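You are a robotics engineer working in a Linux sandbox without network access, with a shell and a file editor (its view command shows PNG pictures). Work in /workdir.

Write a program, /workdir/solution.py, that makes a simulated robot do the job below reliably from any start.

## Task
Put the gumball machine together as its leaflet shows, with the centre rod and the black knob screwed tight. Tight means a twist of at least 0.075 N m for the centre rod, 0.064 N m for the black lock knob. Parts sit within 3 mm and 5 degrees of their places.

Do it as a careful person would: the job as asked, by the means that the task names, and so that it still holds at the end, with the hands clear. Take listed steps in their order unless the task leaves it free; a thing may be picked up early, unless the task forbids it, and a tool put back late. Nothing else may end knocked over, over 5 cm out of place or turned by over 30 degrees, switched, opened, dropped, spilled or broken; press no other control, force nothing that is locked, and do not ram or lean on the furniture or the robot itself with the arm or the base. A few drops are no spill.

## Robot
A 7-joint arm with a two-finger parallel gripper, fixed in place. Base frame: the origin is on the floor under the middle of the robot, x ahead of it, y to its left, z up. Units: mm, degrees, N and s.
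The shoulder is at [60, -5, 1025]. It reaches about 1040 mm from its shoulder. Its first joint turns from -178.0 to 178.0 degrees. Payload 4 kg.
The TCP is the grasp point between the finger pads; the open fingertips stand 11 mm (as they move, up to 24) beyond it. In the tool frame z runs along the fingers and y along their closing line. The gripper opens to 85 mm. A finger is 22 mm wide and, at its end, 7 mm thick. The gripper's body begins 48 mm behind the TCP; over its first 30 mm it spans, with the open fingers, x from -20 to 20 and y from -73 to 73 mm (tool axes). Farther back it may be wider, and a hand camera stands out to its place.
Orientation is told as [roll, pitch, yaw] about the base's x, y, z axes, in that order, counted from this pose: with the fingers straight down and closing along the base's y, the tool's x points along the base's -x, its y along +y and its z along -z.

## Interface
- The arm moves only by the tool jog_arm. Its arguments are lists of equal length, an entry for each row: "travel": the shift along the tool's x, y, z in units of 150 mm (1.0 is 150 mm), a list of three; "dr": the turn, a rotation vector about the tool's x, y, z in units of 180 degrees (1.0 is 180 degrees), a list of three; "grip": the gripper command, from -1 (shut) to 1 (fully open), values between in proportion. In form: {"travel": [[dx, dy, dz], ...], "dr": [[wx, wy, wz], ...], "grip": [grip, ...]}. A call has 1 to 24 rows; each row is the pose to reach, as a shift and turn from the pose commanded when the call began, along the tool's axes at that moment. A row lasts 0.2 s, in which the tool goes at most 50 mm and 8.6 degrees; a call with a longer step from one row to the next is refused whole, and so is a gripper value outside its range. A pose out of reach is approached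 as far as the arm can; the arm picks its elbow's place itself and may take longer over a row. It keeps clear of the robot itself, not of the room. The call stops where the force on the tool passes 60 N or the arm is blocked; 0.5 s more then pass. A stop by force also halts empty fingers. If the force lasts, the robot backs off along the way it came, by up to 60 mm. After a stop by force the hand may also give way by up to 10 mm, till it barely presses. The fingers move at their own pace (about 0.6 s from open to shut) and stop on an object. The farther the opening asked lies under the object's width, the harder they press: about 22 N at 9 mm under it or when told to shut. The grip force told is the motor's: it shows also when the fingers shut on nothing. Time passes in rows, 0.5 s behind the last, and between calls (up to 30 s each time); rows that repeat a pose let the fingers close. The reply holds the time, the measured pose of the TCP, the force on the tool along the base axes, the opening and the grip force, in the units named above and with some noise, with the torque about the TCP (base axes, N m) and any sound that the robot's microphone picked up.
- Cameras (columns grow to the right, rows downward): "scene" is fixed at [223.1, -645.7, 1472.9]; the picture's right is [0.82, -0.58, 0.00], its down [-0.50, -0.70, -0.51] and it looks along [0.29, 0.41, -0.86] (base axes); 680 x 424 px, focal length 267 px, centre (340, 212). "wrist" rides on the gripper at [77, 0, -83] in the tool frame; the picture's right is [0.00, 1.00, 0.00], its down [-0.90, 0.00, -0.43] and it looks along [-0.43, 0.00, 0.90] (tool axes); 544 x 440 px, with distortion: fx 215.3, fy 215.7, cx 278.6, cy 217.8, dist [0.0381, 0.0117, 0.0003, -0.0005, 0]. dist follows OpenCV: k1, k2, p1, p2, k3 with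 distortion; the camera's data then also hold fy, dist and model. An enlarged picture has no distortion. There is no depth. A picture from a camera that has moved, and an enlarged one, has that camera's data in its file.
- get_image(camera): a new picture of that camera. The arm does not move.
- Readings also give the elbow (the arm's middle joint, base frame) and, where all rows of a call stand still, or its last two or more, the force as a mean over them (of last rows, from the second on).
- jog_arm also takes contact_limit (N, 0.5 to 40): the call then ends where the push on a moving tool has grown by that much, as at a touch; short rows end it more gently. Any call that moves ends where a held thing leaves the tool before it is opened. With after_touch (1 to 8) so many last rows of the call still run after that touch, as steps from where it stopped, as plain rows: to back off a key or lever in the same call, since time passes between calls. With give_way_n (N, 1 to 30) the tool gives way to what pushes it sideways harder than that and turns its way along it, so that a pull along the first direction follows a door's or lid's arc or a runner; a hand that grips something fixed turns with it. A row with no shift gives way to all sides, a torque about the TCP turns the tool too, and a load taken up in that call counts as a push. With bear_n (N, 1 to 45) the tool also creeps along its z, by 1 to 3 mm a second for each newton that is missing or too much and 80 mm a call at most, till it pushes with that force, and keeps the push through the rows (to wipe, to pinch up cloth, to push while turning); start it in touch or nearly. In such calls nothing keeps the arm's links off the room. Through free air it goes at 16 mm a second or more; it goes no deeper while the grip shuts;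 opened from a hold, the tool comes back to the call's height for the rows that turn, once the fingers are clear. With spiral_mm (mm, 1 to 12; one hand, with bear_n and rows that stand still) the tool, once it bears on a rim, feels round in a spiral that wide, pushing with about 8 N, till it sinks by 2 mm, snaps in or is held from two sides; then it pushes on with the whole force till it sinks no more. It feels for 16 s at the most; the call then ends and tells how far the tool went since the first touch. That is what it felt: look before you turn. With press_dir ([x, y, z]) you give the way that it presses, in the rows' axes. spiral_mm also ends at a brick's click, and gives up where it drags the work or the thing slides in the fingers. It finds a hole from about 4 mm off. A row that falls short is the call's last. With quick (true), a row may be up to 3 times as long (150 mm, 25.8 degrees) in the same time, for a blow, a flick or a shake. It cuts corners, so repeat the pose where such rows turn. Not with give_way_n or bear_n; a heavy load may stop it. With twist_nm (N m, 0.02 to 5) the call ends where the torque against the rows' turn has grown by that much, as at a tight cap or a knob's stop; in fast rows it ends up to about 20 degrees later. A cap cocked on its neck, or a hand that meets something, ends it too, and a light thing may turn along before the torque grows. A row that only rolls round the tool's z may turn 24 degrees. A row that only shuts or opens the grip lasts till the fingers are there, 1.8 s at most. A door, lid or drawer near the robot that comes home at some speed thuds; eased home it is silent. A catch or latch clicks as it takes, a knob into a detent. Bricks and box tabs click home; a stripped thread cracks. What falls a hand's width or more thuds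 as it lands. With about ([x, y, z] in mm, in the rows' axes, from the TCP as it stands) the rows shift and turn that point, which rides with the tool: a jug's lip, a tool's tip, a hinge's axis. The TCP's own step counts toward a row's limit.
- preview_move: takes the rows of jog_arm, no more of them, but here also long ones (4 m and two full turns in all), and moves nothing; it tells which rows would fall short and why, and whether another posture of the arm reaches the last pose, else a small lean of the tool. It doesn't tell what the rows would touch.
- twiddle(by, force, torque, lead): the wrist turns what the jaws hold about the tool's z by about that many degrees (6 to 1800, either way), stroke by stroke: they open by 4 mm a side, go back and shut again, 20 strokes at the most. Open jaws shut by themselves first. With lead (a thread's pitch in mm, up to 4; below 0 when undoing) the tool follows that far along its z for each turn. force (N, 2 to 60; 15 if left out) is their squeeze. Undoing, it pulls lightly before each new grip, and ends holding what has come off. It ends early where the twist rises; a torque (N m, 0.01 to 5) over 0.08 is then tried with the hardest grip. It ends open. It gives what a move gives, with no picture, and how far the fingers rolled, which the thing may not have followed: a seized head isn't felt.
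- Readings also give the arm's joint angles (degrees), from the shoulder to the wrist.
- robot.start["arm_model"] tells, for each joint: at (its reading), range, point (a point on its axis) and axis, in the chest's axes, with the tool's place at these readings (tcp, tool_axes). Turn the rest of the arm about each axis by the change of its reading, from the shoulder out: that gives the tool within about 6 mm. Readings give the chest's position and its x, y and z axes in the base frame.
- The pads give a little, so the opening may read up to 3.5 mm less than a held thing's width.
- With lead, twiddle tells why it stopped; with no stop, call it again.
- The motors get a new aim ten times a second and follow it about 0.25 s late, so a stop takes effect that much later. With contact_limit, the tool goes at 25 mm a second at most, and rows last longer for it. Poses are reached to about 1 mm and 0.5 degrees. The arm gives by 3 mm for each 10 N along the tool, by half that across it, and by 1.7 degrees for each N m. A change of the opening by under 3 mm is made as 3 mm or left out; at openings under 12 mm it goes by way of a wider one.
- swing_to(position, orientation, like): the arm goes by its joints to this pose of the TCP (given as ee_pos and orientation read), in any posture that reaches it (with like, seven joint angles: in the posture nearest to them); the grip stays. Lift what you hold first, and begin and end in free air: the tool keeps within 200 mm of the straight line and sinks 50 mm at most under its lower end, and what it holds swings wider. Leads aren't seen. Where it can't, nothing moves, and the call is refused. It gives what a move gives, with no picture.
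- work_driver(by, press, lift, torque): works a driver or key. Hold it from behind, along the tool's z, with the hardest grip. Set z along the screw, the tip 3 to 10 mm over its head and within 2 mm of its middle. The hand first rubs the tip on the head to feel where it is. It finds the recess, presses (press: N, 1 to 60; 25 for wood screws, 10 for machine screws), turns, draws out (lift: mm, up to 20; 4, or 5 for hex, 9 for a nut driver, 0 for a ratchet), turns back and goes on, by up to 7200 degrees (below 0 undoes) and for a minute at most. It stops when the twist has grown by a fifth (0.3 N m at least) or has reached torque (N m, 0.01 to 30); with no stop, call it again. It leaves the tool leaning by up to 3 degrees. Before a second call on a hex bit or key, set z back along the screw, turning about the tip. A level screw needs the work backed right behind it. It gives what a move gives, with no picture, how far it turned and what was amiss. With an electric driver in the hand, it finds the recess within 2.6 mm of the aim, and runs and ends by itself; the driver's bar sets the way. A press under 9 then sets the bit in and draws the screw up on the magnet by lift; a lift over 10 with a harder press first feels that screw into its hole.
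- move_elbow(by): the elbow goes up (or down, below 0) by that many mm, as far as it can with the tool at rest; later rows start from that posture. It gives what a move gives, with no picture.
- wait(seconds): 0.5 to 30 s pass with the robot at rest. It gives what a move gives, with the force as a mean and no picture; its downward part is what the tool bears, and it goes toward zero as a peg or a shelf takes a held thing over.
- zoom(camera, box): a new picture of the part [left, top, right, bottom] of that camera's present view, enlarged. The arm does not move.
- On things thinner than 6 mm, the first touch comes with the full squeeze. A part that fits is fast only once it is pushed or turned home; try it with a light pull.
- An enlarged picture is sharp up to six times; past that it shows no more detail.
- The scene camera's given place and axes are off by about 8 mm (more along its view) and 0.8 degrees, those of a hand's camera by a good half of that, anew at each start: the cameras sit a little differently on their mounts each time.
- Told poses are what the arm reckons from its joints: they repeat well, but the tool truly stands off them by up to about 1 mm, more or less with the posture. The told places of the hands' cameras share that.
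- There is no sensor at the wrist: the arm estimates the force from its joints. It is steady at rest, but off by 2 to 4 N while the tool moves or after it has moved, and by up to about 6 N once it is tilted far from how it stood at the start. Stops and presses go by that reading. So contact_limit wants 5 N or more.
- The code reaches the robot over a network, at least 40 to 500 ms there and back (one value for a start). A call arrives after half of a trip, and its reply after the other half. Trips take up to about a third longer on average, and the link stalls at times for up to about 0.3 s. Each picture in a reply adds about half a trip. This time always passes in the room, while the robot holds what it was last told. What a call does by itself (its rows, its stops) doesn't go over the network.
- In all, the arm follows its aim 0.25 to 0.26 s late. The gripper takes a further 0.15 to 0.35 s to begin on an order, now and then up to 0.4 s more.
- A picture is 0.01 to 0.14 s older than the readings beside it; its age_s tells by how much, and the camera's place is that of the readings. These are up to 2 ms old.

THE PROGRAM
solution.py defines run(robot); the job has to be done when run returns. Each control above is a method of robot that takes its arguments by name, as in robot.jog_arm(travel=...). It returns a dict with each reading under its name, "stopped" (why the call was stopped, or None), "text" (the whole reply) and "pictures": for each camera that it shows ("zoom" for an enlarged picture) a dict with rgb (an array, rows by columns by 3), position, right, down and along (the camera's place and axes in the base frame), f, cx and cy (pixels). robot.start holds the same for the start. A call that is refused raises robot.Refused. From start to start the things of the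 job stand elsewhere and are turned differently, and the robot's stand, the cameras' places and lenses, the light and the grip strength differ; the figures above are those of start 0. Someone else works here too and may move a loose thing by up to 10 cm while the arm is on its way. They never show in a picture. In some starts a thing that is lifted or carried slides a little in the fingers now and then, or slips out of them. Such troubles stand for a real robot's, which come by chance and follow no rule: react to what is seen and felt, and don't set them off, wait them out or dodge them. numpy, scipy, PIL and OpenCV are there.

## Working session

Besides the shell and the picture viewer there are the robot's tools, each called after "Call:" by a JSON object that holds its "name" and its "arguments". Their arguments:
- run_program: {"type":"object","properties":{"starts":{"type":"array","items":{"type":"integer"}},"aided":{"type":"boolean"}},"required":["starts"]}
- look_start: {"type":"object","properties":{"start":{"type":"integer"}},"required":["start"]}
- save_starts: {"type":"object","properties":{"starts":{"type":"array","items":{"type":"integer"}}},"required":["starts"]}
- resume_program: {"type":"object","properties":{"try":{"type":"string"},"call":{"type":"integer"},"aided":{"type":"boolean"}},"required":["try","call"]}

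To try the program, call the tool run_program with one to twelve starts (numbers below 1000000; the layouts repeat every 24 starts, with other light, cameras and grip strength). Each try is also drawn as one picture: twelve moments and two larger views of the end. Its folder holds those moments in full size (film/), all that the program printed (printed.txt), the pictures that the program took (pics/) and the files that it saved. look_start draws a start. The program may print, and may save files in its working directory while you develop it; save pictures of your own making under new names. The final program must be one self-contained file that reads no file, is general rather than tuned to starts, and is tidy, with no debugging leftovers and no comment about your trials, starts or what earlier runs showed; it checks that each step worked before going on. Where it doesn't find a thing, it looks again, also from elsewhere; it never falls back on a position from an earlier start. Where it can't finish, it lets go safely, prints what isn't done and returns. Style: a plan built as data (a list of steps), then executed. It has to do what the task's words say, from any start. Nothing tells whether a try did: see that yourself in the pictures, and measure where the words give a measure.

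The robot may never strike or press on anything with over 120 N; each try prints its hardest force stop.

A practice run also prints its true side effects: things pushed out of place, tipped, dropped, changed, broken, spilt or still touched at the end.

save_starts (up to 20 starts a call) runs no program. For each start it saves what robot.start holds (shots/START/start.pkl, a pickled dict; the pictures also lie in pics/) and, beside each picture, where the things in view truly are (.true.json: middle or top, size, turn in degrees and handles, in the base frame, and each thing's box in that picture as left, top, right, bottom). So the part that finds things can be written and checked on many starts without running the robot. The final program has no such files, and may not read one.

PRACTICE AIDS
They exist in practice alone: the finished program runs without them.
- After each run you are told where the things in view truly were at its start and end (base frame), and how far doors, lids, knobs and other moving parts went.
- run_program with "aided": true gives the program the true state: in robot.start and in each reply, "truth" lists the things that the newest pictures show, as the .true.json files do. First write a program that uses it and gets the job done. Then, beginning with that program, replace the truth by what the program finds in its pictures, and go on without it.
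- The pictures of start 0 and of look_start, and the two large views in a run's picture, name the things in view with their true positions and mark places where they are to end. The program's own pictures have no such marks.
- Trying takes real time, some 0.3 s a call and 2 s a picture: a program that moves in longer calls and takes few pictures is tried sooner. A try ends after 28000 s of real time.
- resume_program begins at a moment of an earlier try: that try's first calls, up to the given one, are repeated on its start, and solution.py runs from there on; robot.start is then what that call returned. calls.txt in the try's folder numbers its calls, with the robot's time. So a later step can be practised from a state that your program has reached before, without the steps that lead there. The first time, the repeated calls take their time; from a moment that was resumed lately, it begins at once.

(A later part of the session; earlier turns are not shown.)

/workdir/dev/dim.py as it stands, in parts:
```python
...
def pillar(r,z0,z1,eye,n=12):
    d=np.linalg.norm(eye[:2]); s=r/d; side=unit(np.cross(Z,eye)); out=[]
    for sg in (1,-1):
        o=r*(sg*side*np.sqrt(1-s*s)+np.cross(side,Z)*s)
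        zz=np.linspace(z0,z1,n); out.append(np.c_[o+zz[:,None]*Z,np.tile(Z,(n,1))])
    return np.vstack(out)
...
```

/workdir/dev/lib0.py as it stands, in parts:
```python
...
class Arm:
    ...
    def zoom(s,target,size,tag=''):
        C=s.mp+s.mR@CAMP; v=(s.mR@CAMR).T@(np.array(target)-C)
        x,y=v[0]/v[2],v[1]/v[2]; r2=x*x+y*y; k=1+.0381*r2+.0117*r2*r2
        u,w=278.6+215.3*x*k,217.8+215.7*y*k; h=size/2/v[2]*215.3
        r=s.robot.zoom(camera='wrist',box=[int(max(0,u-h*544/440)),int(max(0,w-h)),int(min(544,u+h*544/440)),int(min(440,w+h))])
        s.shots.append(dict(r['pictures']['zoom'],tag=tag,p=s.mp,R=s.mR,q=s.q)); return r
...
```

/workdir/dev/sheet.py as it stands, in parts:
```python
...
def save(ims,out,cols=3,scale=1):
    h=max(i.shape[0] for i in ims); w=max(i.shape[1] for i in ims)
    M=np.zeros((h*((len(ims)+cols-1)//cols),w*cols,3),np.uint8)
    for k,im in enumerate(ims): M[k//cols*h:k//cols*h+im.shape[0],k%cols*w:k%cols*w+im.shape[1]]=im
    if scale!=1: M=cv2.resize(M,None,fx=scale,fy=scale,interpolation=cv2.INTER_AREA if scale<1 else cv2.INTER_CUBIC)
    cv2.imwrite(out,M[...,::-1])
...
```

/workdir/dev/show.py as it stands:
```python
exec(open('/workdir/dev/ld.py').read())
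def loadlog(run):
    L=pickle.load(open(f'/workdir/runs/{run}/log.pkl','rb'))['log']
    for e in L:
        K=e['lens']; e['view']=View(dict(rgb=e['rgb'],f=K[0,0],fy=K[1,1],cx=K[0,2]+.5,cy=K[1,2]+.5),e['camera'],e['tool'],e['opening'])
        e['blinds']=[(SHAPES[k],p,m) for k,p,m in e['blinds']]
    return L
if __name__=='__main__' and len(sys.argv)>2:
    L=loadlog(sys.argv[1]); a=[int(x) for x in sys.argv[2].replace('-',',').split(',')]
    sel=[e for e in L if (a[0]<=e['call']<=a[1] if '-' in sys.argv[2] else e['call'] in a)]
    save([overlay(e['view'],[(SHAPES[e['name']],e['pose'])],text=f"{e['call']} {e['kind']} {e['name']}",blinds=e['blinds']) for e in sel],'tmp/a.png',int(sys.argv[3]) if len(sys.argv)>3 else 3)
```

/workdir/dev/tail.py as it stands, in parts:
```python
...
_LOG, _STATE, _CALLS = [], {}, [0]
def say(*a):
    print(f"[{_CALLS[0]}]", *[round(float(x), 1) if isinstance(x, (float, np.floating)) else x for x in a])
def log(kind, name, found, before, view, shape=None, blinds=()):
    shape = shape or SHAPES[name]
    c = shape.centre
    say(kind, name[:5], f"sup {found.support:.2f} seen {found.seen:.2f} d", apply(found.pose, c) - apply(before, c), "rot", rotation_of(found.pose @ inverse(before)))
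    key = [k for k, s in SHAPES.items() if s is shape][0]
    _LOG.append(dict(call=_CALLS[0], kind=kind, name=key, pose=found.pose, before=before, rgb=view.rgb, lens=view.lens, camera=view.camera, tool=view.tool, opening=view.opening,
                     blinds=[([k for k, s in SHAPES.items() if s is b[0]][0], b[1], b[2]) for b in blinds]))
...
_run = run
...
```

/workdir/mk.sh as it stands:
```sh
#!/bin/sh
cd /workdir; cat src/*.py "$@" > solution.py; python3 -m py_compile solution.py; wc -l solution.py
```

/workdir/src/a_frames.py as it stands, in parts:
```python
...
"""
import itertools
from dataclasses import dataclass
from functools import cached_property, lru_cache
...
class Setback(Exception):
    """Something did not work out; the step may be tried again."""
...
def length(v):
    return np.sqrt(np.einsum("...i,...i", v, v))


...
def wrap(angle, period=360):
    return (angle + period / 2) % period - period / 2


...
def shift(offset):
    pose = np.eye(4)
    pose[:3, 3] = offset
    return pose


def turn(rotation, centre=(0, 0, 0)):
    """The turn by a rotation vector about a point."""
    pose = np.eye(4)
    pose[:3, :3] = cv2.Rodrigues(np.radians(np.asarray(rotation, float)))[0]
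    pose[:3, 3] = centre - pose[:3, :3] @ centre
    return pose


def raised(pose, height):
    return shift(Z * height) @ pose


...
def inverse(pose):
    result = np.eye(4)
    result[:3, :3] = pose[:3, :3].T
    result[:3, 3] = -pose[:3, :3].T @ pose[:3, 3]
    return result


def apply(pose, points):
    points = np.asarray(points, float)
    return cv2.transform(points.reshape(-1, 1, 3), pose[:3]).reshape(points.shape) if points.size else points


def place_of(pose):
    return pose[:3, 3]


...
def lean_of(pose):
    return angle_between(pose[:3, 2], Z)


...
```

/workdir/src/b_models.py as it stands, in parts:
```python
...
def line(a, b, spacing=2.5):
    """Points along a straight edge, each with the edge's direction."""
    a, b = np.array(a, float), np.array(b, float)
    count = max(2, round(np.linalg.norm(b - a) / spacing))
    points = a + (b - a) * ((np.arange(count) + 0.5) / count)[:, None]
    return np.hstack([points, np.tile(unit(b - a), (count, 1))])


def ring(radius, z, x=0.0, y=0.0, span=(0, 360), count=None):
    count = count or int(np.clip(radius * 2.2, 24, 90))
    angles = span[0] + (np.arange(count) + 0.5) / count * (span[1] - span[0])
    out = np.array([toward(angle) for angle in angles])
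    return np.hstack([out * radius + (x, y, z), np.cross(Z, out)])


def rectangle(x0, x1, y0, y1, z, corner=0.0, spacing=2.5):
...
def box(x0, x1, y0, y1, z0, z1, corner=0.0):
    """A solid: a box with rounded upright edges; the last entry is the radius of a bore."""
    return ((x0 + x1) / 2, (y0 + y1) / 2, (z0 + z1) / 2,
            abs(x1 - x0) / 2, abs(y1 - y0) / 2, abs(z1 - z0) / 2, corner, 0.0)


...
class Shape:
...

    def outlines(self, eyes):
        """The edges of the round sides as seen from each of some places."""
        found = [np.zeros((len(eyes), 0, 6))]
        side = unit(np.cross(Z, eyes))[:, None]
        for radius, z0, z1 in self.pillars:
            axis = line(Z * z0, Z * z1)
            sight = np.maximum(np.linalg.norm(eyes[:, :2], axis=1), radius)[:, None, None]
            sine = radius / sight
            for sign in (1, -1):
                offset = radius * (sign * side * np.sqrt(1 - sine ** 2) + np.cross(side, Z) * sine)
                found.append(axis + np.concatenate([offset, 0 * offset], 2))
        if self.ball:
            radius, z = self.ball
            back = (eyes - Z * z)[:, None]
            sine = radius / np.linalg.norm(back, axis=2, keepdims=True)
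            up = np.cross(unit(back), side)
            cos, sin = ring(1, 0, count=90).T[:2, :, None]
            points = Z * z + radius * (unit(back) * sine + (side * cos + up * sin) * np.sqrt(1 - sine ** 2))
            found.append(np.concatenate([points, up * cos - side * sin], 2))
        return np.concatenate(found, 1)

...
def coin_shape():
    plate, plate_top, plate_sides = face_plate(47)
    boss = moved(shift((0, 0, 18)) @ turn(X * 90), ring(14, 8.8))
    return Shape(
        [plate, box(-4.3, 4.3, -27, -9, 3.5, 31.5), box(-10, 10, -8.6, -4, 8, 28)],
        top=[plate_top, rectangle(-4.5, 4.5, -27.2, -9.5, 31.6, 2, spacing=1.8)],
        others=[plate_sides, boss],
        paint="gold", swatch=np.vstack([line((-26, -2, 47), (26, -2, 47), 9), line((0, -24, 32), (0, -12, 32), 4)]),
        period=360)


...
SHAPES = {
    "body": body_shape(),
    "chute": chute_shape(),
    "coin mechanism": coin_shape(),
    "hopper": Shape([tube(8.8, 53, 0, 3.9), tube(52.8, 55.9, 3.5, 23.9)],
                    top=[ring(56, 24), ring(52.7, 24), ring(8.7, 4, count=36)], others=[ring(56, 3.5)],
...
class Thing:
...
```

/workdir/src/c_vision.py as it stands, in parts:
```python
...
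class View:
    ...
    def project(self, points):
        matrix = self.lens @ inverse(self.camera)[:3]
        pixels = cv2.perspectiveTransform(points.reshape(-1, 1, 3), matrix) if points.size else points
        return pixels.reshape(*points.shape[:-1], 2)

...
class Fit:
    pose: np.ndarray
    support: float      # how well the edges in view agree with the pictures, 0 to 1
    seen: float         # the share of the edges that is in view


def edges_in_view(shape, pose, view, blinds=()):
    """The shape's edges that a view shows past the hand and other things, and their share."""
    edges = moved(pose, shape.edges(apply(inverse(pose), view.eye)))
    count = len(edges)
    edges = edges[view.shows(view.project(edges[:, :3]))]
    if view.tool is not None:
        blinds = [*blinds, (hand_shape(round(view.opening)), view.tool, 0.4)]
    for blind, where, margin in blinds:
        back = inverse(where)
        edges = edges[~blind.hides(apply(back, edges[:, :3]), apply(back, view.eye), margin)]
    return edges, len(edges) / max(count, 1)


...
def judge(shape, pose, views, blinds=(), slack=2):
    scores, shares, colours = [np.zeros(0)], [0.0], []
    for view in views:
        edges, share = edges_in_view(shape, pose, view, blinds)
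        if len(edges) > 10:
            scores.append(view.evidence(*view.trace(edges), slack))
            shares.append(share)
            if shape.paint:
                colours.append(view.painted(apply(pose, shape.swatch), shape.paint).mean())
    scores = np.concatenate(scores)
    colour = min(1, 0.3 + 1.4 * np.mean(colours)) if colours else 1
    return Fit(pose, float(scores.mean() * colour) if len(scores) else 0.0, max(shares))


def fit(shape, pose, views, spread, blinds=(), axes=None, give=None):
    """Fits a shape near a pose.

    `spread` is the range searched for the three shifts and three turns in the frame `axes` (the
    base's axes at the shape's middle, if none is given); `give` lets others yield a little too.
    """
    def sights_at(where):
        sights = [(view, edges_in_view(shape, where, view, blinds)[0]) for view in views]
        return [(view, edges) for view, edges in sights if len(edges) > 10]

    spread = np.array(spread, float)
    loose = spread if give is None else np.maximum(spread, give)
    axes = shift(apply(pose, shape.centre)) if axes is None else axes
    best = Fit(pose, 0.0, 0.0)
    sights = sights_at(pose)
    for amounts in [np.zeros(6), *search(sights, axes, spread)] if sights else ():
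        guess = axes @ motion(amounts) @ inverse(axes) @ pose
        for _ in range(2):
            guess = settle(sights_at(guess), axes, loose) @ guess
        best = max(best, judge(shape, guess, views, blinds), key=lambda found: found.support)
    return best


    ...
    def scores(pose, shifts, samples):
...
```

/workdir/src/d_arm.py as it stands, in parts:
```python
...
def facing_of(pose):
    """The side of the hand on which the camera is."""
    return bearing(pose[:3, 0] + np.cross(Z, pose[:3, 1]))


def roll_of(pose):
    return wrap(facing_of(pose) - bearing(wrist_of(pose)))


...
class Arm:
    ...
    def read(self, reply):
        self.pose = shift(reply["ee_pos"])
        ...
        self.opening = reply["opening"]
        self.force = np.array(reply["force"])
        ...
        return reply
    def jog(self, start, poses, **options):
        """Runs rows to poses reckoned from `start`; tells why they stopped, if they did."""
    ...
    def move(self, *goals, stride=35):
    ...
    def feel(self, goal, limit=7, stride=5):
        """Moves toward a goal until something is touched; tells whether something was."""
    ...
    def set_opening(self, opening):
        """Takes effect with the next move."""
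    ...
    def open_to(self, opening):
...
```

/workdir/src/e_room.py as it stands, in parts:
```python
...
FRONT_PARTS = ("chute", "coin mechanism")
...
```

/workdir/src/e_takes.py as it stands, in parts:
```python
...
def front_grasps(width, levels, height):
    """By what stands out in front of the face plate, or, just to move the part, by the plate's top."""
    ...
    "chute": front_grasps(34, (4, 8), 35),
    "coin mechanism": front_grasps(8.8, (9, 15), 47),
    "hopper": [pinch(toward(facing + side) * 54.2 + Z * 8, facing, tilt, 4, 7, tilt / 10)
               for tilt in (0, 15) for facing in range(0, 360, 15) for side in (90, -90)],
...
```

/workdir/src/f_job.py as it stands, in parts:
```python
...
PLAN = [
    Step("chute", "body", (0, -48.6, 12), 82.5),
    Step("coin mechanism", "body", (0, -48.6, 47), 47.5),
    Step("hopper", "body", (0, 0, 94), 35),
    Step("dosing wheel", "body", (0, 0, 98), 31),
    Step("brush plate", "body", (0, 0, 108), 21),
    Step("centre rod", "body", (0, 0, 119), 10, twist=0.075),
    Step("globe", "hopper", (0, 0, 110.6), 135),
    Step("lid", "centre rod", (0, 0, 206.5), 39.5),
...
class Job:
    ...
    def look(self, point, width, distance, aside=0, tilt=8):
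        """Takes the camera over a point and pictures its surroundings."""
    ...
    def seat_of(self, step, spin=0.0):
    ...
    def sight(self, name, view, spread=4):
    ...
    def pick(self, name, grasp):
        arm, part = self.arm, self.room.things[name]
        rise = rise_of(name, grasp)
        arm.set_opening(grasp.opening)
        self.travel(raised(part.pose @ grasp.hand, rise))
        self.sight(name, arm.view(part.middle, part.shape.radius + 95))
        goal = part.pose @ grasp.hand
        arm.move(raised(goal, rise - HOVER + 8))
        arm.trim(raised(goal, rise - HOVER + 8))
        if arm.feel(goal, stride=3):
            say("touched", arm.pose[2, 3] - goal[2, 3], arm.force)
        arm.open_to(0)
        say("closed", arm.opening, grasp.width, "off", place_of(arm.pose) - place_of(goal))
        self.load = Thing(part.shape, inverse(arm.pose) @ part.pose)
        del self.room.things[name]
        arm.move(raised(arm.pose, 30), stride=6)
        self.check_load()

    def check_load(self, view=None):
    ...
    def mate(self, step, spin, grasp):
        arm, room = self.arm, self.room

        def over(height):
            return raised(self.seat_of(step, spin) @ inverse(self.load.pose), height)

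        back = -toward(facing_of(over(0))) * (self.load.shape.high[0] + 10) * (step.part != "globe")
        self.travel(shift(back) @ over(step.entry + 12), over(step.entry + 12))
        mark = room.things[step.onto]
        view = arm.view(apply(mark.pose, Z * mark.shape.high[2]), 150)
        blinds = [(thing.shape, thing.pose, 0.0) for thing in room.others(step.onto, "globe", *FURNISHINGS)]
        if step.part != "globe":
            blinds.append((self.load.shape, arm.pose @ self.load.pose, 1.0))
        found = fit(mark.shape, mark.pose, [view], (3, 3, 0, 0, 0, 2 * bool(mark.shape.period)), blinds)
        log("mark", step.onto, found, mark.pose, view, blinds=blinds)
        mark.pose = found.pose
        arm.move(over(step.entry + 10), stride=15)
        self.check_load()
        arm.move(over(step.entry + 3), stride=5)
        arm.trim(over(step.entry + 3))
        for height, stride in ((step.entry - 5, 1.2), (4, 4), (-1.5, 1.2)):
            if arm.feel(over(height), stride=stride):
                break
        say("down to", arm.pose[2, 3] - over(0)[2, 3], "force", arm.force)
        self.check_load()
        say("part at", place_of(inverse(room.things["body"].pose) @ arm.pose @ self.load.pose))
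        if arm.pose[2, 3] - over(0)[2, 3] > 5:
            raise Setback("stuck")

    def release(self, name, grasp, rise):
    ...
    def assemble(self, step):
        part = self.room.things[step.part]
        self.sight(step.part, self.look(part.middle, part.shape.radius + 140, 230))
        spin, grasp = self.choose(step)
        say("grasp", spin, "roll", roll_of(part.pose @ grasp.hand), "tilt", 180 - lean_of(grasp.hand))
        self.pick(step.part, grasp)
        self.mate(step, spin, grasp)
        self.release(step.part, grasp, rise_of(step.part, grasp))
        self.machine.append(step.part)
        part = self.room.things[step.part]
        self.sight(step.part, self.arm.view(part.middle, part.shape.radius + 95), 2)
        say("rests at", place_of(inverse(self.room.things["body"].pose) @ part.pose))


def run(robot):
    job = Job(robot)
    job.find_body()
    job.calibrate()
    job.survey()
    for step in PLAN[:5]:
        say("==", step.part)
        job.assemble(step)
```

View /workdir/tmp/a.png

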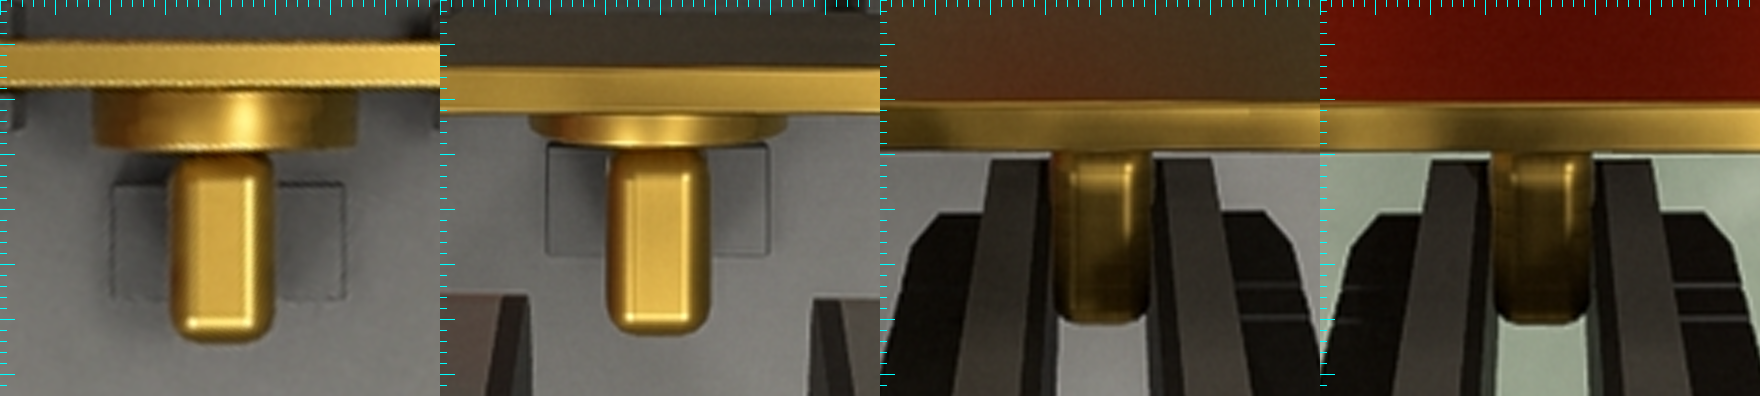

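```bash
cd /workdir && python3 - <<'E'
s=open('src/b_models.py').read()
s=s.replace("ring(14, 8.8))","ring(13, 9.7))")
s=s.replace("[plate, box(-4.3, 4.3, -27, -9, 3.5, 31.5), box(-10, 10, -8.6, -4, 8, 28)]","[plate, box(-4.6, 4.6, -27.4, -9.5, 6, 26.6), box(-9.5, 9.5, -9.5, -4, 9.5, 26.5)]")
s=s.replace("rectangle(-4.5, 4.5, -27.2, -9.5, 31.6, 2, spacing=1.8)]","rectangle(-4.8, 4.8, -27.6, -9.8, 26.8, 2.3, spacing=1.2)]")
s=s.replace("line((0, -24, 32), (0, -12, 32), 4)","line((0, -24, 29), (0, -12, 29), 4)")
s=s.replace('''    def outlines(self, eyes):''','''    def around(self, point, reach):
        """The same shape with only the edges near a point."""
        part = copy.copy(self)
        part.top, part.others = (edges[length(edges[:, :3] - point) < reach] for edges in (self.top, self.others))
        part.pillars = [pillar for pillar in self.pillars if pillar[2] > point[2] - reach]
        part.paint = None
        return part

    def outlines(self, eyes):''')
open('src/b_models.py','w').write(s)
s=open('src/a_frames.py').read()
s=s.replace("import itertools\n","import copy\n")
open('src/a_frames.py','w').write(s)
s=open('src/c_vision.py').read()
s=s.replace('''    seen: float         # the share of the edges that is in view
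''','''    seen: float         # the share of the edges that is in view

    @property
    def merit(self):
        return (self.support - 0.2) * self.seen
''')
s=s.replace("max(shares))","max(shares))")
s=s.replace('''    count = len(edges)
    edges = edges[view.shows''','''    count = len(edges)
    edges = edges[view.shows''')
s=s.replace('''    seen: float         # the share of the edges that is in view

    @property
    def merit(self):
        return (self.support - 0.2) * self.seen
''','''    seen: float         # the share of the edges that is in view
    merit: float        # the sum of what speaks for the pose, less what chance would give
''')
s=s.replace('''    return Fit(pose, float(scores.mean() * colour) if len(scores) else 0.0, max(shares))''','''    scores *= colour
    return Fit(pose, scores.sum() / max(len(scores), 1), max(shares), (scores - 0.15).sum())''')
s=s.replace('''    best = Fit(pose, 0.0, 0.0)
''','''    best = Fit(pose, 0.0, 0.0, -np.inf)
''')
s=s.replace('''        best = max(best, judge(shape, guess, views, blinds), key=lambda found: found.support)
''','''        found = judge(shape, guess, views, blinds)
        if found.merit > best.merit * 1.03:
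            best = found
''')
open('src/c_vision.py','w').write(s)
s=open('src/e_takes.py').read()
s=s.replace("front_grasps(8.8,","front_grasps(10,").replace("facing, tilt, 4, 7,","facing, tilt, 5, 7,")
open('src/e_takes.py','w').write(s)
s=open('src/f_job.py').read()
s=s.replace('''(0, 0, 94), 35)''','''(0, 0, 95), 34)''').replace("(0, 0, 98), 31)","(0, 0, 99), 30)").replace("(0, 0, 108), 21)","(0, 0, 109), 20)").replace("(0, 0, 110.6), 135)","(0, 0, 111.5), 135)")
s=s.replace('''        view = arm.view(apply(mark.pose, Z * mark.shape.high[2]), 150)
''','''        mouth = apply(inverse(mark.pose) @ self.seat_of(step), Z * min(step.entry, mark.shape.high[2]))
        if step.part not in FRONT_PARTS:
            mouth = Z * mark.shape.high[2]
        view = arm.view(apply(mark.pose, mouth), 130)
''')
s=s.replace('''        found = fit(mark.shape, mark.pose, [view], (3, 3, 0, 0, 0, 2 * bool(mark.shape.period)), blinds)
''','''        found = fit(mark.shape.around(mouth, {"globe": 60, "chute": 45, "coin mechanism": 45}.get(step.part, 20)), mark.pose, [view], (3, 3, 0, 0, 0, 0), blinds)
''')
s=s.replace('''        self.check_load()
        say("part at"''','''        if step.part not in FRONT_PARTS:
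            self.check_load()
        say("part at"''')
s=s.replace('''        if arm.pose[2, 3] - over(0)[2, 3] > 5:''','''        if arm.pose[2, 3] - over(0)[2, 3] > 5 and not step.twist:''')
s=s.replace('''        self.sight(step.part, self.arm.view(part.middle, part.shape.radius + 95), 2)''','''        self.sight(step.part, self.look(part.middle, part.shape.radius + 95, 190), 2)''')
s=s.replace('''        self.release(step.part,''','''        if step.twist:
            raise Setback("thread")
        self.release(step.part,''')
s=s.replace("PLAN[:5]","PLAN")
open('src/f_job.py','w').write(s)
E
cat >> dev/tail.py <<'E'
def keep(job):
    _STATE.setdefault('states', {})[_CALLS[0]] = dict(mount=job.arm.mount, lens=job.arm.lens, grip=job.arm.grip, table=job.room.table, machine=list(job.machine),
        things={k: t.pose.copy() for k, t in job.room.things.items()}, load=job.load and ([k for k, s in SHAPES.items() if s is job.load.shape][0], job.load.pose.copy()))
def restore(robot, run, call):
    s = pickle.load(open(f'/workdir/runs/{run}/log.pkl', 'rb'))['states'][call]
    robot.start = dict(robot.start, pictures=dict(wrist=s['lens']))
    job = Job(robot); _CALLS[0] = call
    job.arm.mount, job.arm.grip, job.room.table, job.machine = s['mount'], s['grip'], s['table'], s['machine']
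    job.room.things = {k: Thing(SHAPES[k], p) for k, p in s['things'].items()}
    job.load = s['load'] and Thing(SHAPES[s['load'][0]], s['load'][1])
    return job
def _kept(name):
    f = getattr(Job, name)
    def g(self, *a, **k):
        keep(self)
        try: return f(self, *a, **k)
        finally: keep(self)
    setattr(Job, name, g)
for _n in ('assemble', 'mate'): _kept(_n)
E
./mk.sh dev/tail.py
```

```text
1316 solution.py
```

Call:
{"name": "run_program", "arguments": {"starts": [2]}}

```text
start 2: the program ran to its end; ended at 149 s after 79 calls; force stops 0; side effects: gb coin is still touched; picture: runs/014_start2/film.png
truly, at the start (base frame, mm): red machine body middle [376.0, -442.0, 804.0], turned -139.0 degrees; gumball chute middle [211.0, -476.0, 761.0], turned -137.0 degrees; coin mechanism middle [270.0, -538.0, 767.0], turned -137.0 degrees; red hopper middle [482.0, -206.0, 756.0], turned -133.0 degrees; white dosing wheel middle [235.0, -676.0, 755.0], turned -137.0 degrees; silver brush plate middle [149.0, -578.0, 751.0], turned -137.0 degrees; clear globe middle [611.0, -329.0, 796.0], turned -137.0 degrees; red globe lid middle [327.0, -584.0, 757.0], turned -34.0 degrees; centre rod middle [494.0, -374.0, 812.0], turned -133.0 degrees; black lock knob middle [369.0, -275.0, 753.0], turned 29.0 degrees; grey parts tray middle [238.0, -604.0, 748.0], turned -137.0 degrees; coin middle [-335.0, -573.0, 821.0], turned -9.0 degrees; coin middle [-361.0, -529.0, 823.0], turned 153.0 degrees
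truly, at the end (base frame, mm): red machine body middle [376.0, -442.0, 804.0], turned -139.0 degrees; gumball chute middle [336.0, -398.0, 769.0], turned -139.0 degrees; coin mechanism middle [337.0, -399.0, 858.0], turned -139.0 degrees; red hopper middle [482.0, -206.0, 756.0], turned -133.0 degrees; white dosing wheel middle [235.0, -676.0, 755.0], turned -137.0 degrees; silver brush plate middle [148.0, -578.0, 751.0], turned -137.0 degrees; clear globe middle [611.0, -329.0, 796.0], turned -137.0 degrees; red globe lid middle [327.0, -584.0, 757.0], turned -34.0 degrees; centre rod middle [494.0, -374.0, 812.0], turned -133.0 degrees; black lock knob middle [369.0, -275.0, 753.0], turned 29.0 degrees; grey parts tray middle [520.0, -295.0, 749.0], turned -133.0 degrees; grey parts tray middle [238.0, -604.0, 748.0], turned -137.0 degrees; gumball machine leaflet middle [541.0, -720.0, 873.0], turned -136.0 degrees
[31] == chute
[33] sight chute sup 0.83 seen 1.00 d [ 0.4 -0.4 -1.1] rot [-0.5  0.1 -1.3]
[33] grasp 0 roll 32.2 tilt 19.0
[35] sight chute sup 0.80 seen 1.00 d [ 0.5 -0.2  0.3] rot [-0.4 -0.1  0. ]
[41] closed 34.1 34 off [ 0.3 -0.   0.1]
[43] held  sup 0.72 seen 0.96 d [0.6 0.5 0.2] rot [-0.1  0.1 -0.1]
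[45] mark body sup 0.64 seen 1.00 d [ 0.1 -0.9  0. ] rot [ 0.  0. -0.]
[47] held  sup 0.71 seen 0.96 d [-0.1  0.  -0.2] rot [ 0.1  0.3 -0. ]
[54] down to -0.4 force [-2.3  0.1 -1.3]
[54] part at [ -0.1 -48.8  11.5]
[58] sight chute sup 0.72 seen 0.94 d [-1.   0.8  0.3] rot [ 0.1 -0.9 -0.4]
[58] rests at [  0. -50.  12.]
[58] == coin mechanism
[60] sight coin  sup 0.69 seen 1.00 d [-1.1 -0.9 -2.1] rot [-0.2  0.5 -0.6]
[60] grasp 0 roll 26.6 tilt 19.0
[62] sight coin  sup 0.71 seen 1.00 d [0.9 0.3 0.5] rot [-0.5 -0.5 -0. ]
[68] closed 10.1 10 off [ 0.2 -0.1 -0. ]
[70] held  sup 0.66 seen 0.94 d [0.6 0.3 0.7] rot [ 0.1  0.3 -0.8]
[72] mark body sup 0.60 seen 1.00 d [-0.1  0.1  0. ] rot [ 0.  0. -0.]
[74] held  sup 0.70 seen 0.94 d [-0.1  0.1 -0.4] rot [ 0.3 -0.2  0. ]
[79] down to 47.6 force [-1.8  1.3 -3.1]
[79] part at [  0.1 -47.9  94.9]
Traceback (most recent call last):
  File "solution.py", line 1293, in run
    _run(_Counted(robot))
    ~~~~^^^^^^^^^^^^^^^^^
  File "solution.py", line 1263, in run
    job.assemble(step)
    ~~~~~~~~~~~~^^^^^^
  File "solution.py", line 1313, in g
    try: return f(self, *a, **k)
                ~^^^^^^^^^^^^^^^
  File "solution.py", line 1246, in assemble
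    self.mate(step, spin, grasp)
    ~~~~~~~~~^^^^^^^^^^^^^^^^^^^
  File "solution.py", line 1313, in g
    try: return f(self, *a, **k)
                ~^^^^^^^^^^^^^^^
  File "solution.py", line 1231, in mate
    raise Setback("stuck")
<run_path>.Setback: stuck
real 171 cpu 28 MB 236
```

```bash
cd /workdir && cat > dev/t7.py <<'E'
exec(open('/workdir/dev/show.py').read().split("if __name__")[0])
def rect(v,P,z,xr,yr,k=12,gain=1.6):
    g=np.mgrid[yr[1]:yr[0]:-1/k,xr[0]:xr[1]:1/k]; pts=np.dstack([g[1],g[0],np.full(g[0].shape,z)])
    im=cv2.remap(v.rgb,v.project(apply(P,pts)).astype(np.float32),None,cv2.INTER_CUBIC); im=np.clip((im/255)**.6*255,0,255).astype(np.uint8)
    for x in range(xr[0],xr[1]): cv2.line(im,((x-xr[0])*k,0),((x-xr[0])*k,14 if x%5==0 else 6),(0,255,255))
    for y in range(yr[0],yr[1]+1): cv2.line(im,(0,(yr[1]-y)*k),(14 if y%5==0 else 6,(yr[1]-y)*k),(0,255,255))
    return im
if __name__=='__main__':
    ims=[]
    for run,calls in (('013_start2',(55,58,85)),('014_start2',(45,58,72))):
        e={x['call']:x for x in loadlog(run)}; P=e[45]['pose']
        for c in calls: ims.append(rect(e[c]['view'],P,95,(-40,40),(-62,-42),11)); print(apply(inverse(P),e[c]['view'].eye))
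    save(ims,'tmp/a.png',2)
E
rm -f tmp/a.png; python3 dev/t7.py
```

```text
[  1.4  -31.13 142.36]
[  1.24 -31.78 191.66]
[  0.14 -20.53 235.29]
[  0.16 -69.98 238.84]
[  2.51 -52.66 218.48]
[  1.17 -70.85 242.71]
```

View /workdir/tmp/a.png

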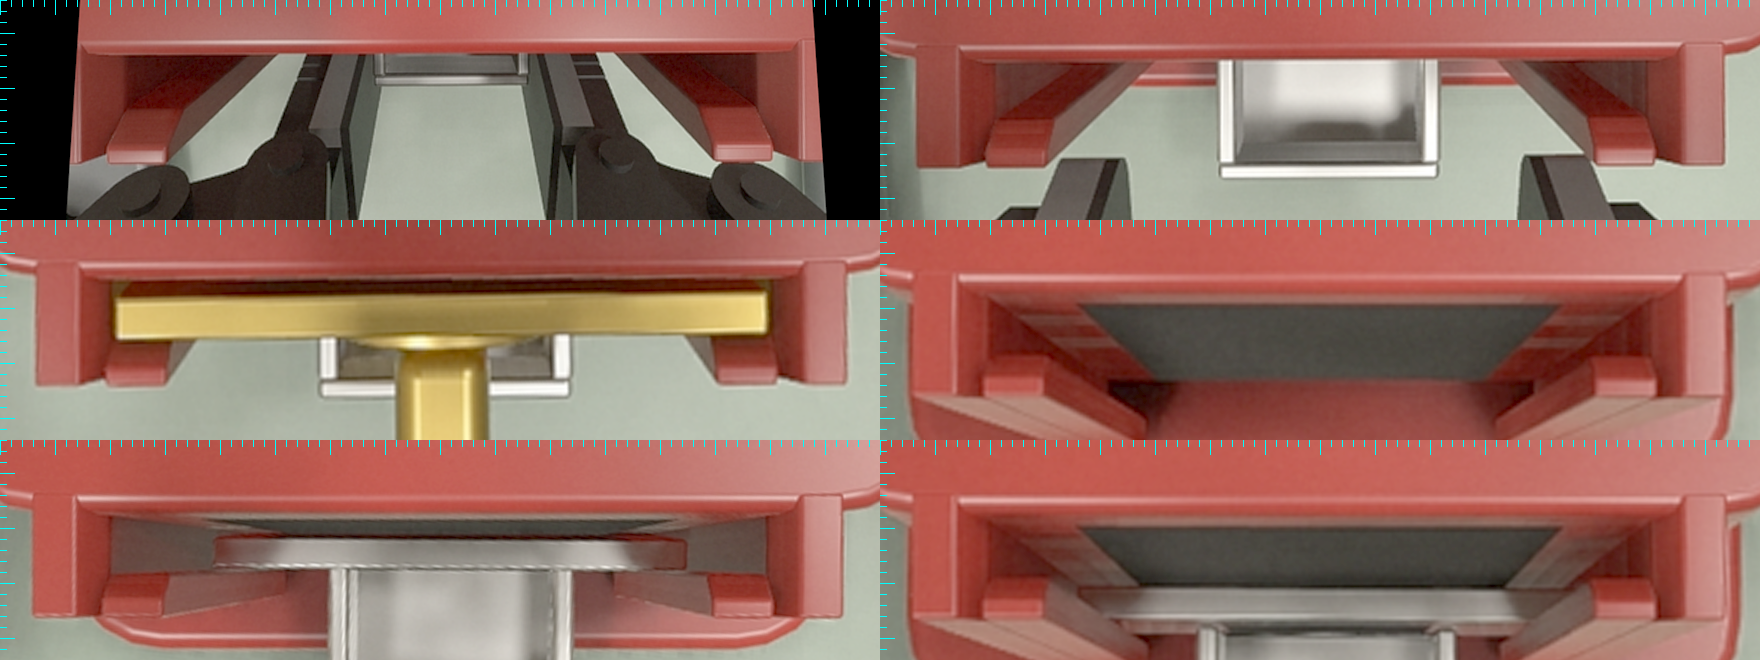

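```bash
cd /workdir && python3 - <<'E'
s=open('src/f_job.py').read()
s=s.replace('''            return raised(self.seat_of(step, spin) @ inverse(self.load.pose), height)
''','''            funnel = 1.3 * (step.part in FRONT_PARTS and height > step.entry - 4)
            return raised(self.seat_of(step, spin) @ shift(Y * -funnel) @ inverse(self.load.pose), height)
''')
s=s.replace("((step.entry - 5, 1.2), (4, 4), (-1.5, 1.2))","((step.entry - 3, 1.2), (step.entry - 9, 1.5), (4, 4), (-1.5, 1.2))")
s=s.replace('''            if arm.feel(over(height), stride=stride):
''','''            if height < arm.pose[2, 3] - over(0)[2, 3] and arm.feel(over(height), stride=stride):
''')
open('src/f_job.py','w').write(s)
E
cat > dev/r.sh <<'E'
#!/bin/sh
# r.sh RUN CALL [file with extra code using job]: builds a solution that resumes
cd /workdir
{ echo; echo "def _run(robot):"; echo "    job = restore(robot, '$1', $2); arm, room = job.arm, job.room"; 
if [ -n "$3" ]; then sed 's/^/    /' "$3"; else echo "    _go(job)"; fi; } > tmp/resume.py
./mk.sh dev/tail.py tmp/resume.py
E
chmod +x dev/r.sh; cat >> dev/tail.py <<'E'
def _go(job):
    for step in PLAN[len(job.machine) - 1:]:
        say("==", step.part)
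        job.assemble(step)
E
dev/r.sh 014_start2 58
```

```text
1325 solution.py
```

Call:
{"name": "resume_program", "arguments": {"try": "runs/014_start2", "call": 58}}

```text
start 2: the program ran to its end; ended at 321 s after 132 calls; force stops 0; side effects: gb rod is still touched; picture: runs/015_start2/film.png
truly, at the start (base frame, mm): red machine body middle [376.0, -442.0, 804.0], turned -139.0 degrees; gumball chute middle [211.0, -476.0, 761.0], turned -137.0 degrees; coin mechanism middle [270.0, -538.0, 767.0], turned -137.0 degrees; red hopper middle [482.0, -206.0, 756.0], turned -133.0 degrees; white dosing wheel middle [235.0, -676.0, 755.0], turned -137.0 degrees; silver brush plate middle [149.0, -578.0, 751.0], turned -137.0 degrees; clear globe middle [611.0, -329.0, 796.0], turned -137.0 degrees; red globe lid middle [327.0, -584.0, 757.0], turned -34.0 degrees; centre rod middle [494.0, -374.0, 812.0], turned -133.0 degrees; black lock knob middle [369.0, -275.0, 753.0], turned 29.0 degrees; grey parts tray middle [238.0, -604.0, 748.0], turned -137.0 degrees; coin middle [-335.0, -573.0, 821.0], turned -9.0 degrees; coin middle [-361.0, -529.0, 823.0], turned 153.0 degrees
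truly, at the end (base frame, mm): red machine body middle [376.0, -442.0, 804.0], turned -139.0 degrees; red hopper middle [377.0, -445.0, 847.0], turned -167.0 degrees; white dosing wheel middle [377.0, -445.0, 850.0], turned -139.0 degrees; silver brush plate middle [378.0, -445.0, 856.0], turned -139.0 degrees; clear globe middle [611.0, -329.0, 796.0], turned -137.0 degrees; red globe lid middle [327.0, -584.0, 757.0], turned -34.0 degrees; centre rod middle [378.0, -445.0, 930.0], turned -137.0 degrees; black lock knob middle [369.0, -275.0, 753.0], turned 29.0 degrees; grey parts tray middle [520.0, -295.0, 749.0], turned -133.0 degrees; grey parts tray middle [238.0, -604.0, 748.0], turned -137.0 degrees; gumball machine leaflet middle [541.0, -720.0, 873.0], turned -136.0 degrees
dosin sup 0.81 seen 1.00 d [ 0.2 -1.   0. ] rot [-0.  -0.2 -0.1]
[113] grasp 240 roll 13.3 tilt 0.0
[115] sight dosin sup 0.76 seen 0.95 d [ 1.4  0.3 -0.3] rot [0.1 0.2 0. ]
[121] closed 28.8 30 off [ 0.3 -0.7  0.2]
[123] held  sup 0.68 seen 0.82 d [0.5 0.3 0.6] rot [-0.  -0.2 -0.2]
[125] mark body sup 0.67 seen 1.00 d [ 0.5 -0.8  0. ] rot [ 0.  0. -0.]
[127] held  sup 0.68 seen 0.82 d [ 0.  -0.1  0.1] rot [-0.1 -0.  -0. ]
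[135] down to 0.4 force [-2.9 -0.8  0.4]
[136] held  sup 0.60 seen 0.82 d [ 0.  -0.   0.1] rot [ 0.3  0.1 -0. ]
[136] part at [ 0.2 -0.3 99.5]
[140] sight dosin sup 0.71 seen 0.97 d [-0.9  0.  -0.2] rot [-0.   0.4  0.2]
[140] rests at [ 0.9 -0.9 99.3]
[140] == brush plate
[142] sight brush sup 0.79 seen 1.00 d [-0.2 -0.5 -0.5] rot [-0.4  0.1 -0.1]
[142] grasp 0 roll 19.0 tilt 0.0
[144] sight brush sup 0.76 seen 0.95 d [ 1.2 -0.8  0. ] rot [-0.   0.1  0.3]
[150] closed 39.6 41 off [0.3 0.3 0.4]
[152] held  sup 0.65 seen 0.75 d [ 0.8  0.6 -0.1] rot [-0.1 -0.2 -0.3]
[154] mark body sup 0.57 seen 1.00 d [0.3 0.4 0. ] rot [0. 0. 0.]
[156] held  sup 0.66 seen 0.75 d [-0. -0.  0.] rot [0.1 0.1 0.1]
[164] down to 0.6 force [-2.4  1.4  1. ]
[165] held  sup 0.67 seen 0.75 d [-0.1  0.1 -0.2] rot [0.1 0.1 0. ]
[165] part at [ -0.4   0.4 109.4]
[169] sight brush sup 0.76 seen 1.00 d [-0.9 -0.2  0.6] rot [-0.2  0.1 -0.1]
[169] rests at [  0.4   0.1 110. ]
[169] == centre rod
[171] sight centr sup 0.58 seen 1.00 d [ 1.1 -0.5  5.6] rot [ 0.5 -0.3 -0. ]
[171] grasp 135 roll -4.4 tilt 0.0
[173] sight centr sup 0.70 seen 1.00 d [ 0.4  0.  -5.7] rot [-0.1 -0.2  0. ]
[177] closed 16.1 16 off [ 0.1 -0.8  0.2]
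[179] held  sup 0.60 seen 0.75 d [-0.6  0.7 -1.9] rot [-0.7 -0.3  0.2]
[181] mark body sup 0.80 seen 1.00 d [-0.3  0.2  0. ] rot [ 0.  0. -0.]
[183] held  sup 0.49 seen 0.74 d [ 0.5 -0.6  1.1] rot [ 0.7  0.5 -0. ]
[189] down to 7.4 force [-2.5  1.7 -2.8]
[190] held  sup 0.51 seen 0.74 d [-0.2  0.2 -0.5] rot [ 0.1 -0.1 -0.1]
[190] part at [ -0.   -0.6 125.8]
Traceback (most recent call last):
  File "solution.py", line 1294, in run
    _run(_Counted(robot))
    ~~~~^^^^^^^^^^^^^^^^^
  File "solution.py", line 1325, in _run
    _go(job)
    ~~~^^^^^
  File "solution.py", line 1321, in _go
    job.assemble(step)
    ~~~~~~~~~~~~^^^^^^
  File "solution.py", line 1314, in g
    try: return f(self, *a, **k)
                ~^^^^^^^^^^^^^^^
  File "solution.py", line 1249, in assemble
    raise Setback("thread")
<run_path>.Setback: thread
real 251 cpu 7 MB 160
```

```bash
cd /workdir && tail -3 runs/015_start2/calls.txt | cut -c1-200; cat > tmp/x.py <<'E'
body = room.things["body"].pose
def tell(r):
    arm.read(r); say(place_of(inverse(body) @ arm.pose), "roll", roll_of(arm.pose), "open", arm.opening, "F", arm.force, "T", r["torque"], r["stopped"], [k for k in r if k not in robot.start])
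    print("   ", [l for l in r["text"].split("\n") if not l.startswith(("clock","ee_pos","orient","force","torque","opening","gripper","joint","elbow","chest"))])
rod = Thing(job.load.shape, arm.pose @ job.load.pose)
def see():
    v = arm.view(rod.middle, 160); f = fit(rod.shape, rod.pose, [v], (2, 2, 3, 2, 2, 0)); log("rod", "centre rod", f, rod.pose, v); rod.pose = f.pose
    say("rod", place_of(inverse(body) @ f.pose), lean_of(f.pose))
tell(robot.wait(seconds=0.5))
for by in (360, 720, 1800, 1800):
    r = robot.twiddle(by=by, force=15, torque=0.1, lead=1.25); tell(r); see()
E
dev/r.sh 015_start2 190 tmp/x.py
```

```text
188 318.5 s jog_arm
189 320.2 s jog_arm
190 320.5 s zoom
1335 solution.py
```

Call:
{"name": "resume_program", "arguments": {"try": "runs/015_start2", "call": 190}}

```text
start 2: the program ran to its end; ended at 500 s after 9 calls; force stops 0; side effects: none; picture: runs/016_start2/film.png
truly, at the start (base frame, mm): red machine body middle [376.0, -442.0, 804.0], turned -139.0 degrees; gumball chute middle [211.0, -476.0, 761.0], turned -137.0 degrees; coin mechanism middle [270.0, -538.0, 767.0], turned -137.0 degrees; red hopper middle [482.0, -206.0, 756.0], turned -133.0 degrees; white dosing wheel middle [235.0, -676.0, 755.0], turned -137.0 degrees; silver brush plate middle [149.0, -578.0, 751.0], turned -137.0 degrees; clear globe middle [611.0, -329.0, 796.0], turned -137.0 degrees; red globe lid middle [327.0, -584.0, 757.0], turned -34.0 degrees; centre rod middle [494.0, -374.0, 812.0], turned -133.0 degrees; black lock knob middle [369.0, -275.0, 753.0], turned 29.0 degrees; grey parts tray middle [238.0, -604.0, 748.0], turned -137.0 degrees; coin middle [-335.0, -573.0, 821.0], turned -9.0 degrees; coin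 middle [-361.0, -529.0, 823.0], turned 153.0 degrees
truly, at the end (base frame, mm): red machine body middle [376.0, -442.0, 804.0], turned -139.0 degrees; gumball chute middle [336.0, -398.0, 769.0], turned -139.0 degrees; coin mechanism middle [337.0, -397.0, 810.0], turned -139.0 degrees; red hopper middle [377.0, -445.0, 847.0], turned -167.0 degrees; white dosing wheel middle [377.0, -445.0, 850.0], turned -139.0 degrees; silver brush plate middle [378.0, -445.0, 856.0], turned -139.0 degrees; clear globe middle [611.0, -329.0, 796.0], turned -137.0 degrees; red globe lid middle [327.0, -584.0, 757.0], turned -34.0 degrees; centre rod middle [378.0, -445.0, 923.0], turned -129.0 degrees; black lock knob middle [369.0, -275.0, 753.0], turned 29.0 degrees; grey parts tray middle [520.0, -295.0, 749.0], turned -133.0 degrees; grey parts tray middle [238.0, -604.0, 748.0], turned -137.0 degrees; gumball machine leaflet middle [541.0, -720.0, 873.0], turned -136.0 degrees
[191] [  0.3   0.5 210.4] roll 4.8 open 16.1 F [-3.3  1.3 -2.8] T [-0.03, -0.58, 0.18] None ['mean force']
    ['mean force: [-3.03, 1.41, -2.79]']
[192] [  0.1   0.8 209.4] roll -175.0 open 24.7 F [-0.8  1.6 -1.1] T [0.0, -0.2, 0.1] None ['mean force', 'fingers rolled', 'strokes']
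    ['mean force: [-0.95, 1.92, -0.91]', 'fingers rolled: 360.0', 'strokes: 3']
[193] rod centr sup 0.36 seen 0.89 d [-0.5 -0.9 -0.6] rot [ 0.3 -0.1 -0. ]
[193] rod [  0.5  -0.4 125.3] 0.3
[194] [ -0.1   0.1 207.4] roll -176.2 open 24.7 F [-1.6  1.7 -1.4] T [-0.15, -0.23, 0.2] None ['mean force', 'fingers rolled', 'strokes']
    ['mean force: [-1.71, 1.73, -1.4]', 'fingers rolled: 720.0', 'strokes: 5']
[195] rod centr sup 0.57 seen 0.89 d [ 0.2 -0.2 -3.8] rot [ 1.2  1.  -0. ]
[195] rod [  0.5  -1.9 121.5] 1.8
[196] [ -0.2   0.3 205.3] roll 163.6 open 24.7 F [-1.9  0.3 -2.5] T [0.18, -0.28, 0.17] None ['mean force', 'fingers rolled', 'strokes']
    ['mean force: [-2.11, 0.19, -2.62]', 'fingers rolled: 920.0', 'strokes: 6']
[197] rod centr sup 0.54 seen 0.90 d [ 0.2 -0.7 -3.3] rot [-0.8 -1.1  0. ]
[197] rod [  0.4   0.2 118.1] 0.7
[198] STOP twiddle the twist at the wrist rose to the torque asked for
[198] [ -0.3   0.3 205.3] roll -118.6 open 24.5 F [-2.6 -0.1 -2.5] T [0.2, -0.57, 0.15] the twist at the wrist rose to the torque asked for ['mean force', 'fingers rolled', 'strokes']
    ['mean force: [-2.57, -0.2, -2.56]', 'fingers rolled: 144.0', 'strokes: 3', 'stopped: the twist at the wrist rose to the torque asked for']
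[199] rod centr sup 0.57 seen 0.90 d [0.2 0.4 0.8] rot [-0.6  0.4  0. ]
[199] rod [  0.7   0.2 118.9] 0.4
real 333 cpu 1 MB 129
```

```bash
cd /workdir && python3 -c "
import pickle;s=pickle.load(open('shots/0/start.pkl','rb'));print([j['range'] for j in s['arm_model']['joints']] if 'joints' in s['arm_model'] else s['arm_model'])"; cat > tmp/x.py <<'E'
def tq():
    return np.mean([robot.wait(seconds=0.5)["torque"][2] for _ in range(2)])
def curve(n, by):
    arm.open_to(0); out = [(0, round(tq(), 3))]; r0 = facing_of(arm.pose)
    for _ in range(n):
        arm.jog(arm.pose, [arm.pose @ turn(Z * by * k / 3) for k in (1, 2, 3, 3)])
        out.append((round(float(wrap(r0 - facing_of(arm.pose))), 1), round(tq(), 3)))
    arm.open_to(26); out.append(("open", round(tq(), 3)))
    print(" ".join(f"{a}:{float(b)}" for a, b in out))
job.load = None; arm.set_opening(25)
arm.move(arm.pose @ turn(Z * -200 / 2)); arm.move(arm.pose @ turn(Z * -60))
curve(14, 4)
E
dev/r.sh 015_start2 190 tmp/x.py
```

```text
{'at': [1.68, 11.85, 37.08, 85.04, -7.14, 85.49, -144.63], 'range': [[-175.0, 175.0], [-126.0, 126.0], [-175.0, 175.0], [2.0, 145.0], [-175.0, 175.0], [-117.0, 117.0], [-175.0, 175.0]], 'point': [[60.0, 0.0, -128.4], [60.2, -5.4, 0.0], [103.5, -10.5, 205.9], [150.3, -4.0, 411.0], [323.4, -119.1, 393.8], [409.6, -180.1, 385.5], [409.7, -179.9, 218.1]], 'axis': [[0.0, 0.0, 1.0], [-0.0294, 0.9996, 0.0], [-0.2052, -0.006, -0.9787], [0.5663, 0.8148, -0.1238], [-0.813, 0.577, 0.0785], [0.5788, 0.8155, 0.0002], [-0.0001, -0.0001, 1.0]], 'slides': [False, False, False, False, False, False, False], 'tcp': [409.7, -179.9, 76.0], 'tool_axes': [[-1.0, 0.0, -0.0001], [0.0, 1.0, 0.0001], [0.0001, 0.0001, -1.0]]}
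1336 solution.py
```

Call:
{"name": "resume_program", "arguments": {"try": "runs/016_start2", "call": 199}}

```text
start 2: the program ran to its end; ended at 573 s after 50 calls; force stops 0; side effects: none; picture: runs/017_start2/film.png
truly, at the start (base frame, mm): red machine body middle [376.0, -442.0, 804.0], turned -139.0 degrees; gumball chute middle [211.0, -476.0, 761.0], turned -137.0 degrees; coin mechanism middle [270.0, -538.0, 767.0], turned -137.0 degrees; red hopper middle [482.0, -206.0, 756.0], turned -133.0 degrees; white dosing wheel middle [235.0, -676.0, 755.0], turned -137.0 degrees; silver brush plate middle [149.0, -578.0, 751.0], turned -137.0 degrees; clear globe middle [611.0, -329.0, 796.0], turned -137.0 degrees; red globe lid middle [327.0, -584.0, 757.0], turned -34.0 degrees; centre rod middle [494.0, -374.0, 812.0], turned -133.0 degrees; black lock knob middle [369.0, -275.0, 753.0], turned 29.0 degrees; grey parts tray middle [238.0, -604.0, 748.0], turned -137.0 degrees; coin middle [-335.0, -573.0, 821.0], turned -9.0 degrees; coin middle [-361.0, -529.0, 823.0], turned 153.0 degrees
truly, at the end (base frame, mm): red machine body middle [376.0, -442.0, 804.0], turned -139.0 degrees; gumball chute middle [336.0, -398.0, 769.0], turned -139.0 degrees; coin mechanism middle [337.0, -397.0, 810.0], turned -139.0 degrees; red hopper middle [377.0, -445.0, 847.0], turned -167.0 degrees; white dosing wheel middle [377.0, -445.0, 850.0], turned -139.0 degrees; silver brush plate middle [378.0, -445.0, 856.0], turned -139.0 degrees; clear globe middle [611.0, -329.0, 796.0], turned -137.0 degrees; red globe lid middle [327.0, -584.0, 757.0], turned -34.0 degrees; centre rod middle [378.0, -445.0, 923.0], turned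 -137.0 degrees; black lock knob middle [369.0, -275.0, 753.0], turned 29.0 degrees; grey parts tray middle [520.0, -295.0, 749.0], turned -133.0 degrees; grey parts tray middle [238.0, -604.0, 748.0], turned -137.0 degrees; gumball machine leaflet middle [541.0, -720.0, 873.0], turned -136.0 degrees
0:0.065 3.6:0.175 7.6:0.245 11.6:0.205 15.6:0.12 19.5:0.285 23.5:0.36 27.6:0.405 31.5:0.41 35.5:0.355 39.6:0.38 43.8:0.335 47.5:0.195 51.4:0.375 55.5:0.405 open:0.2
real 193 cpu 1 MB 108
```

```bash
cd /workdir && cat > tmp/x.py <<'E'
def yaw():
    r = robot.zoom(camera="wrist", box=[100, 100, 440, 400])
    T = r["truth"]; T = T["things"] if isinstance(T, dict) else T
    return [t["yaw"] for t in T if "rod" in t["name"]]
job.load = None; arm.set_opening(25)
print("start", yaw())
for t, f in ((0.03, 15), (0.06, 15), (0.1, 15), (0.15, 15), (0.15, 25), (0.2, 25), (0.3, 25)):
    r = arm.read(robot.twiddle(by=-70, force=60)); y0 = yaw(); out = []
    for _ in range(3):
        r = arm.read(robot.twiddle(by=360, force=f, torque=t, lead=0.01)); out.append((r["fingers rolled"], r["strokes"], r["stopped"], yaw()))
        if r["stopped"]: break
    print(t, f, y0, out)
E
dev/r.sh 015_start2 190 tmp/x.py
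```

```text
1336 solution.py
```

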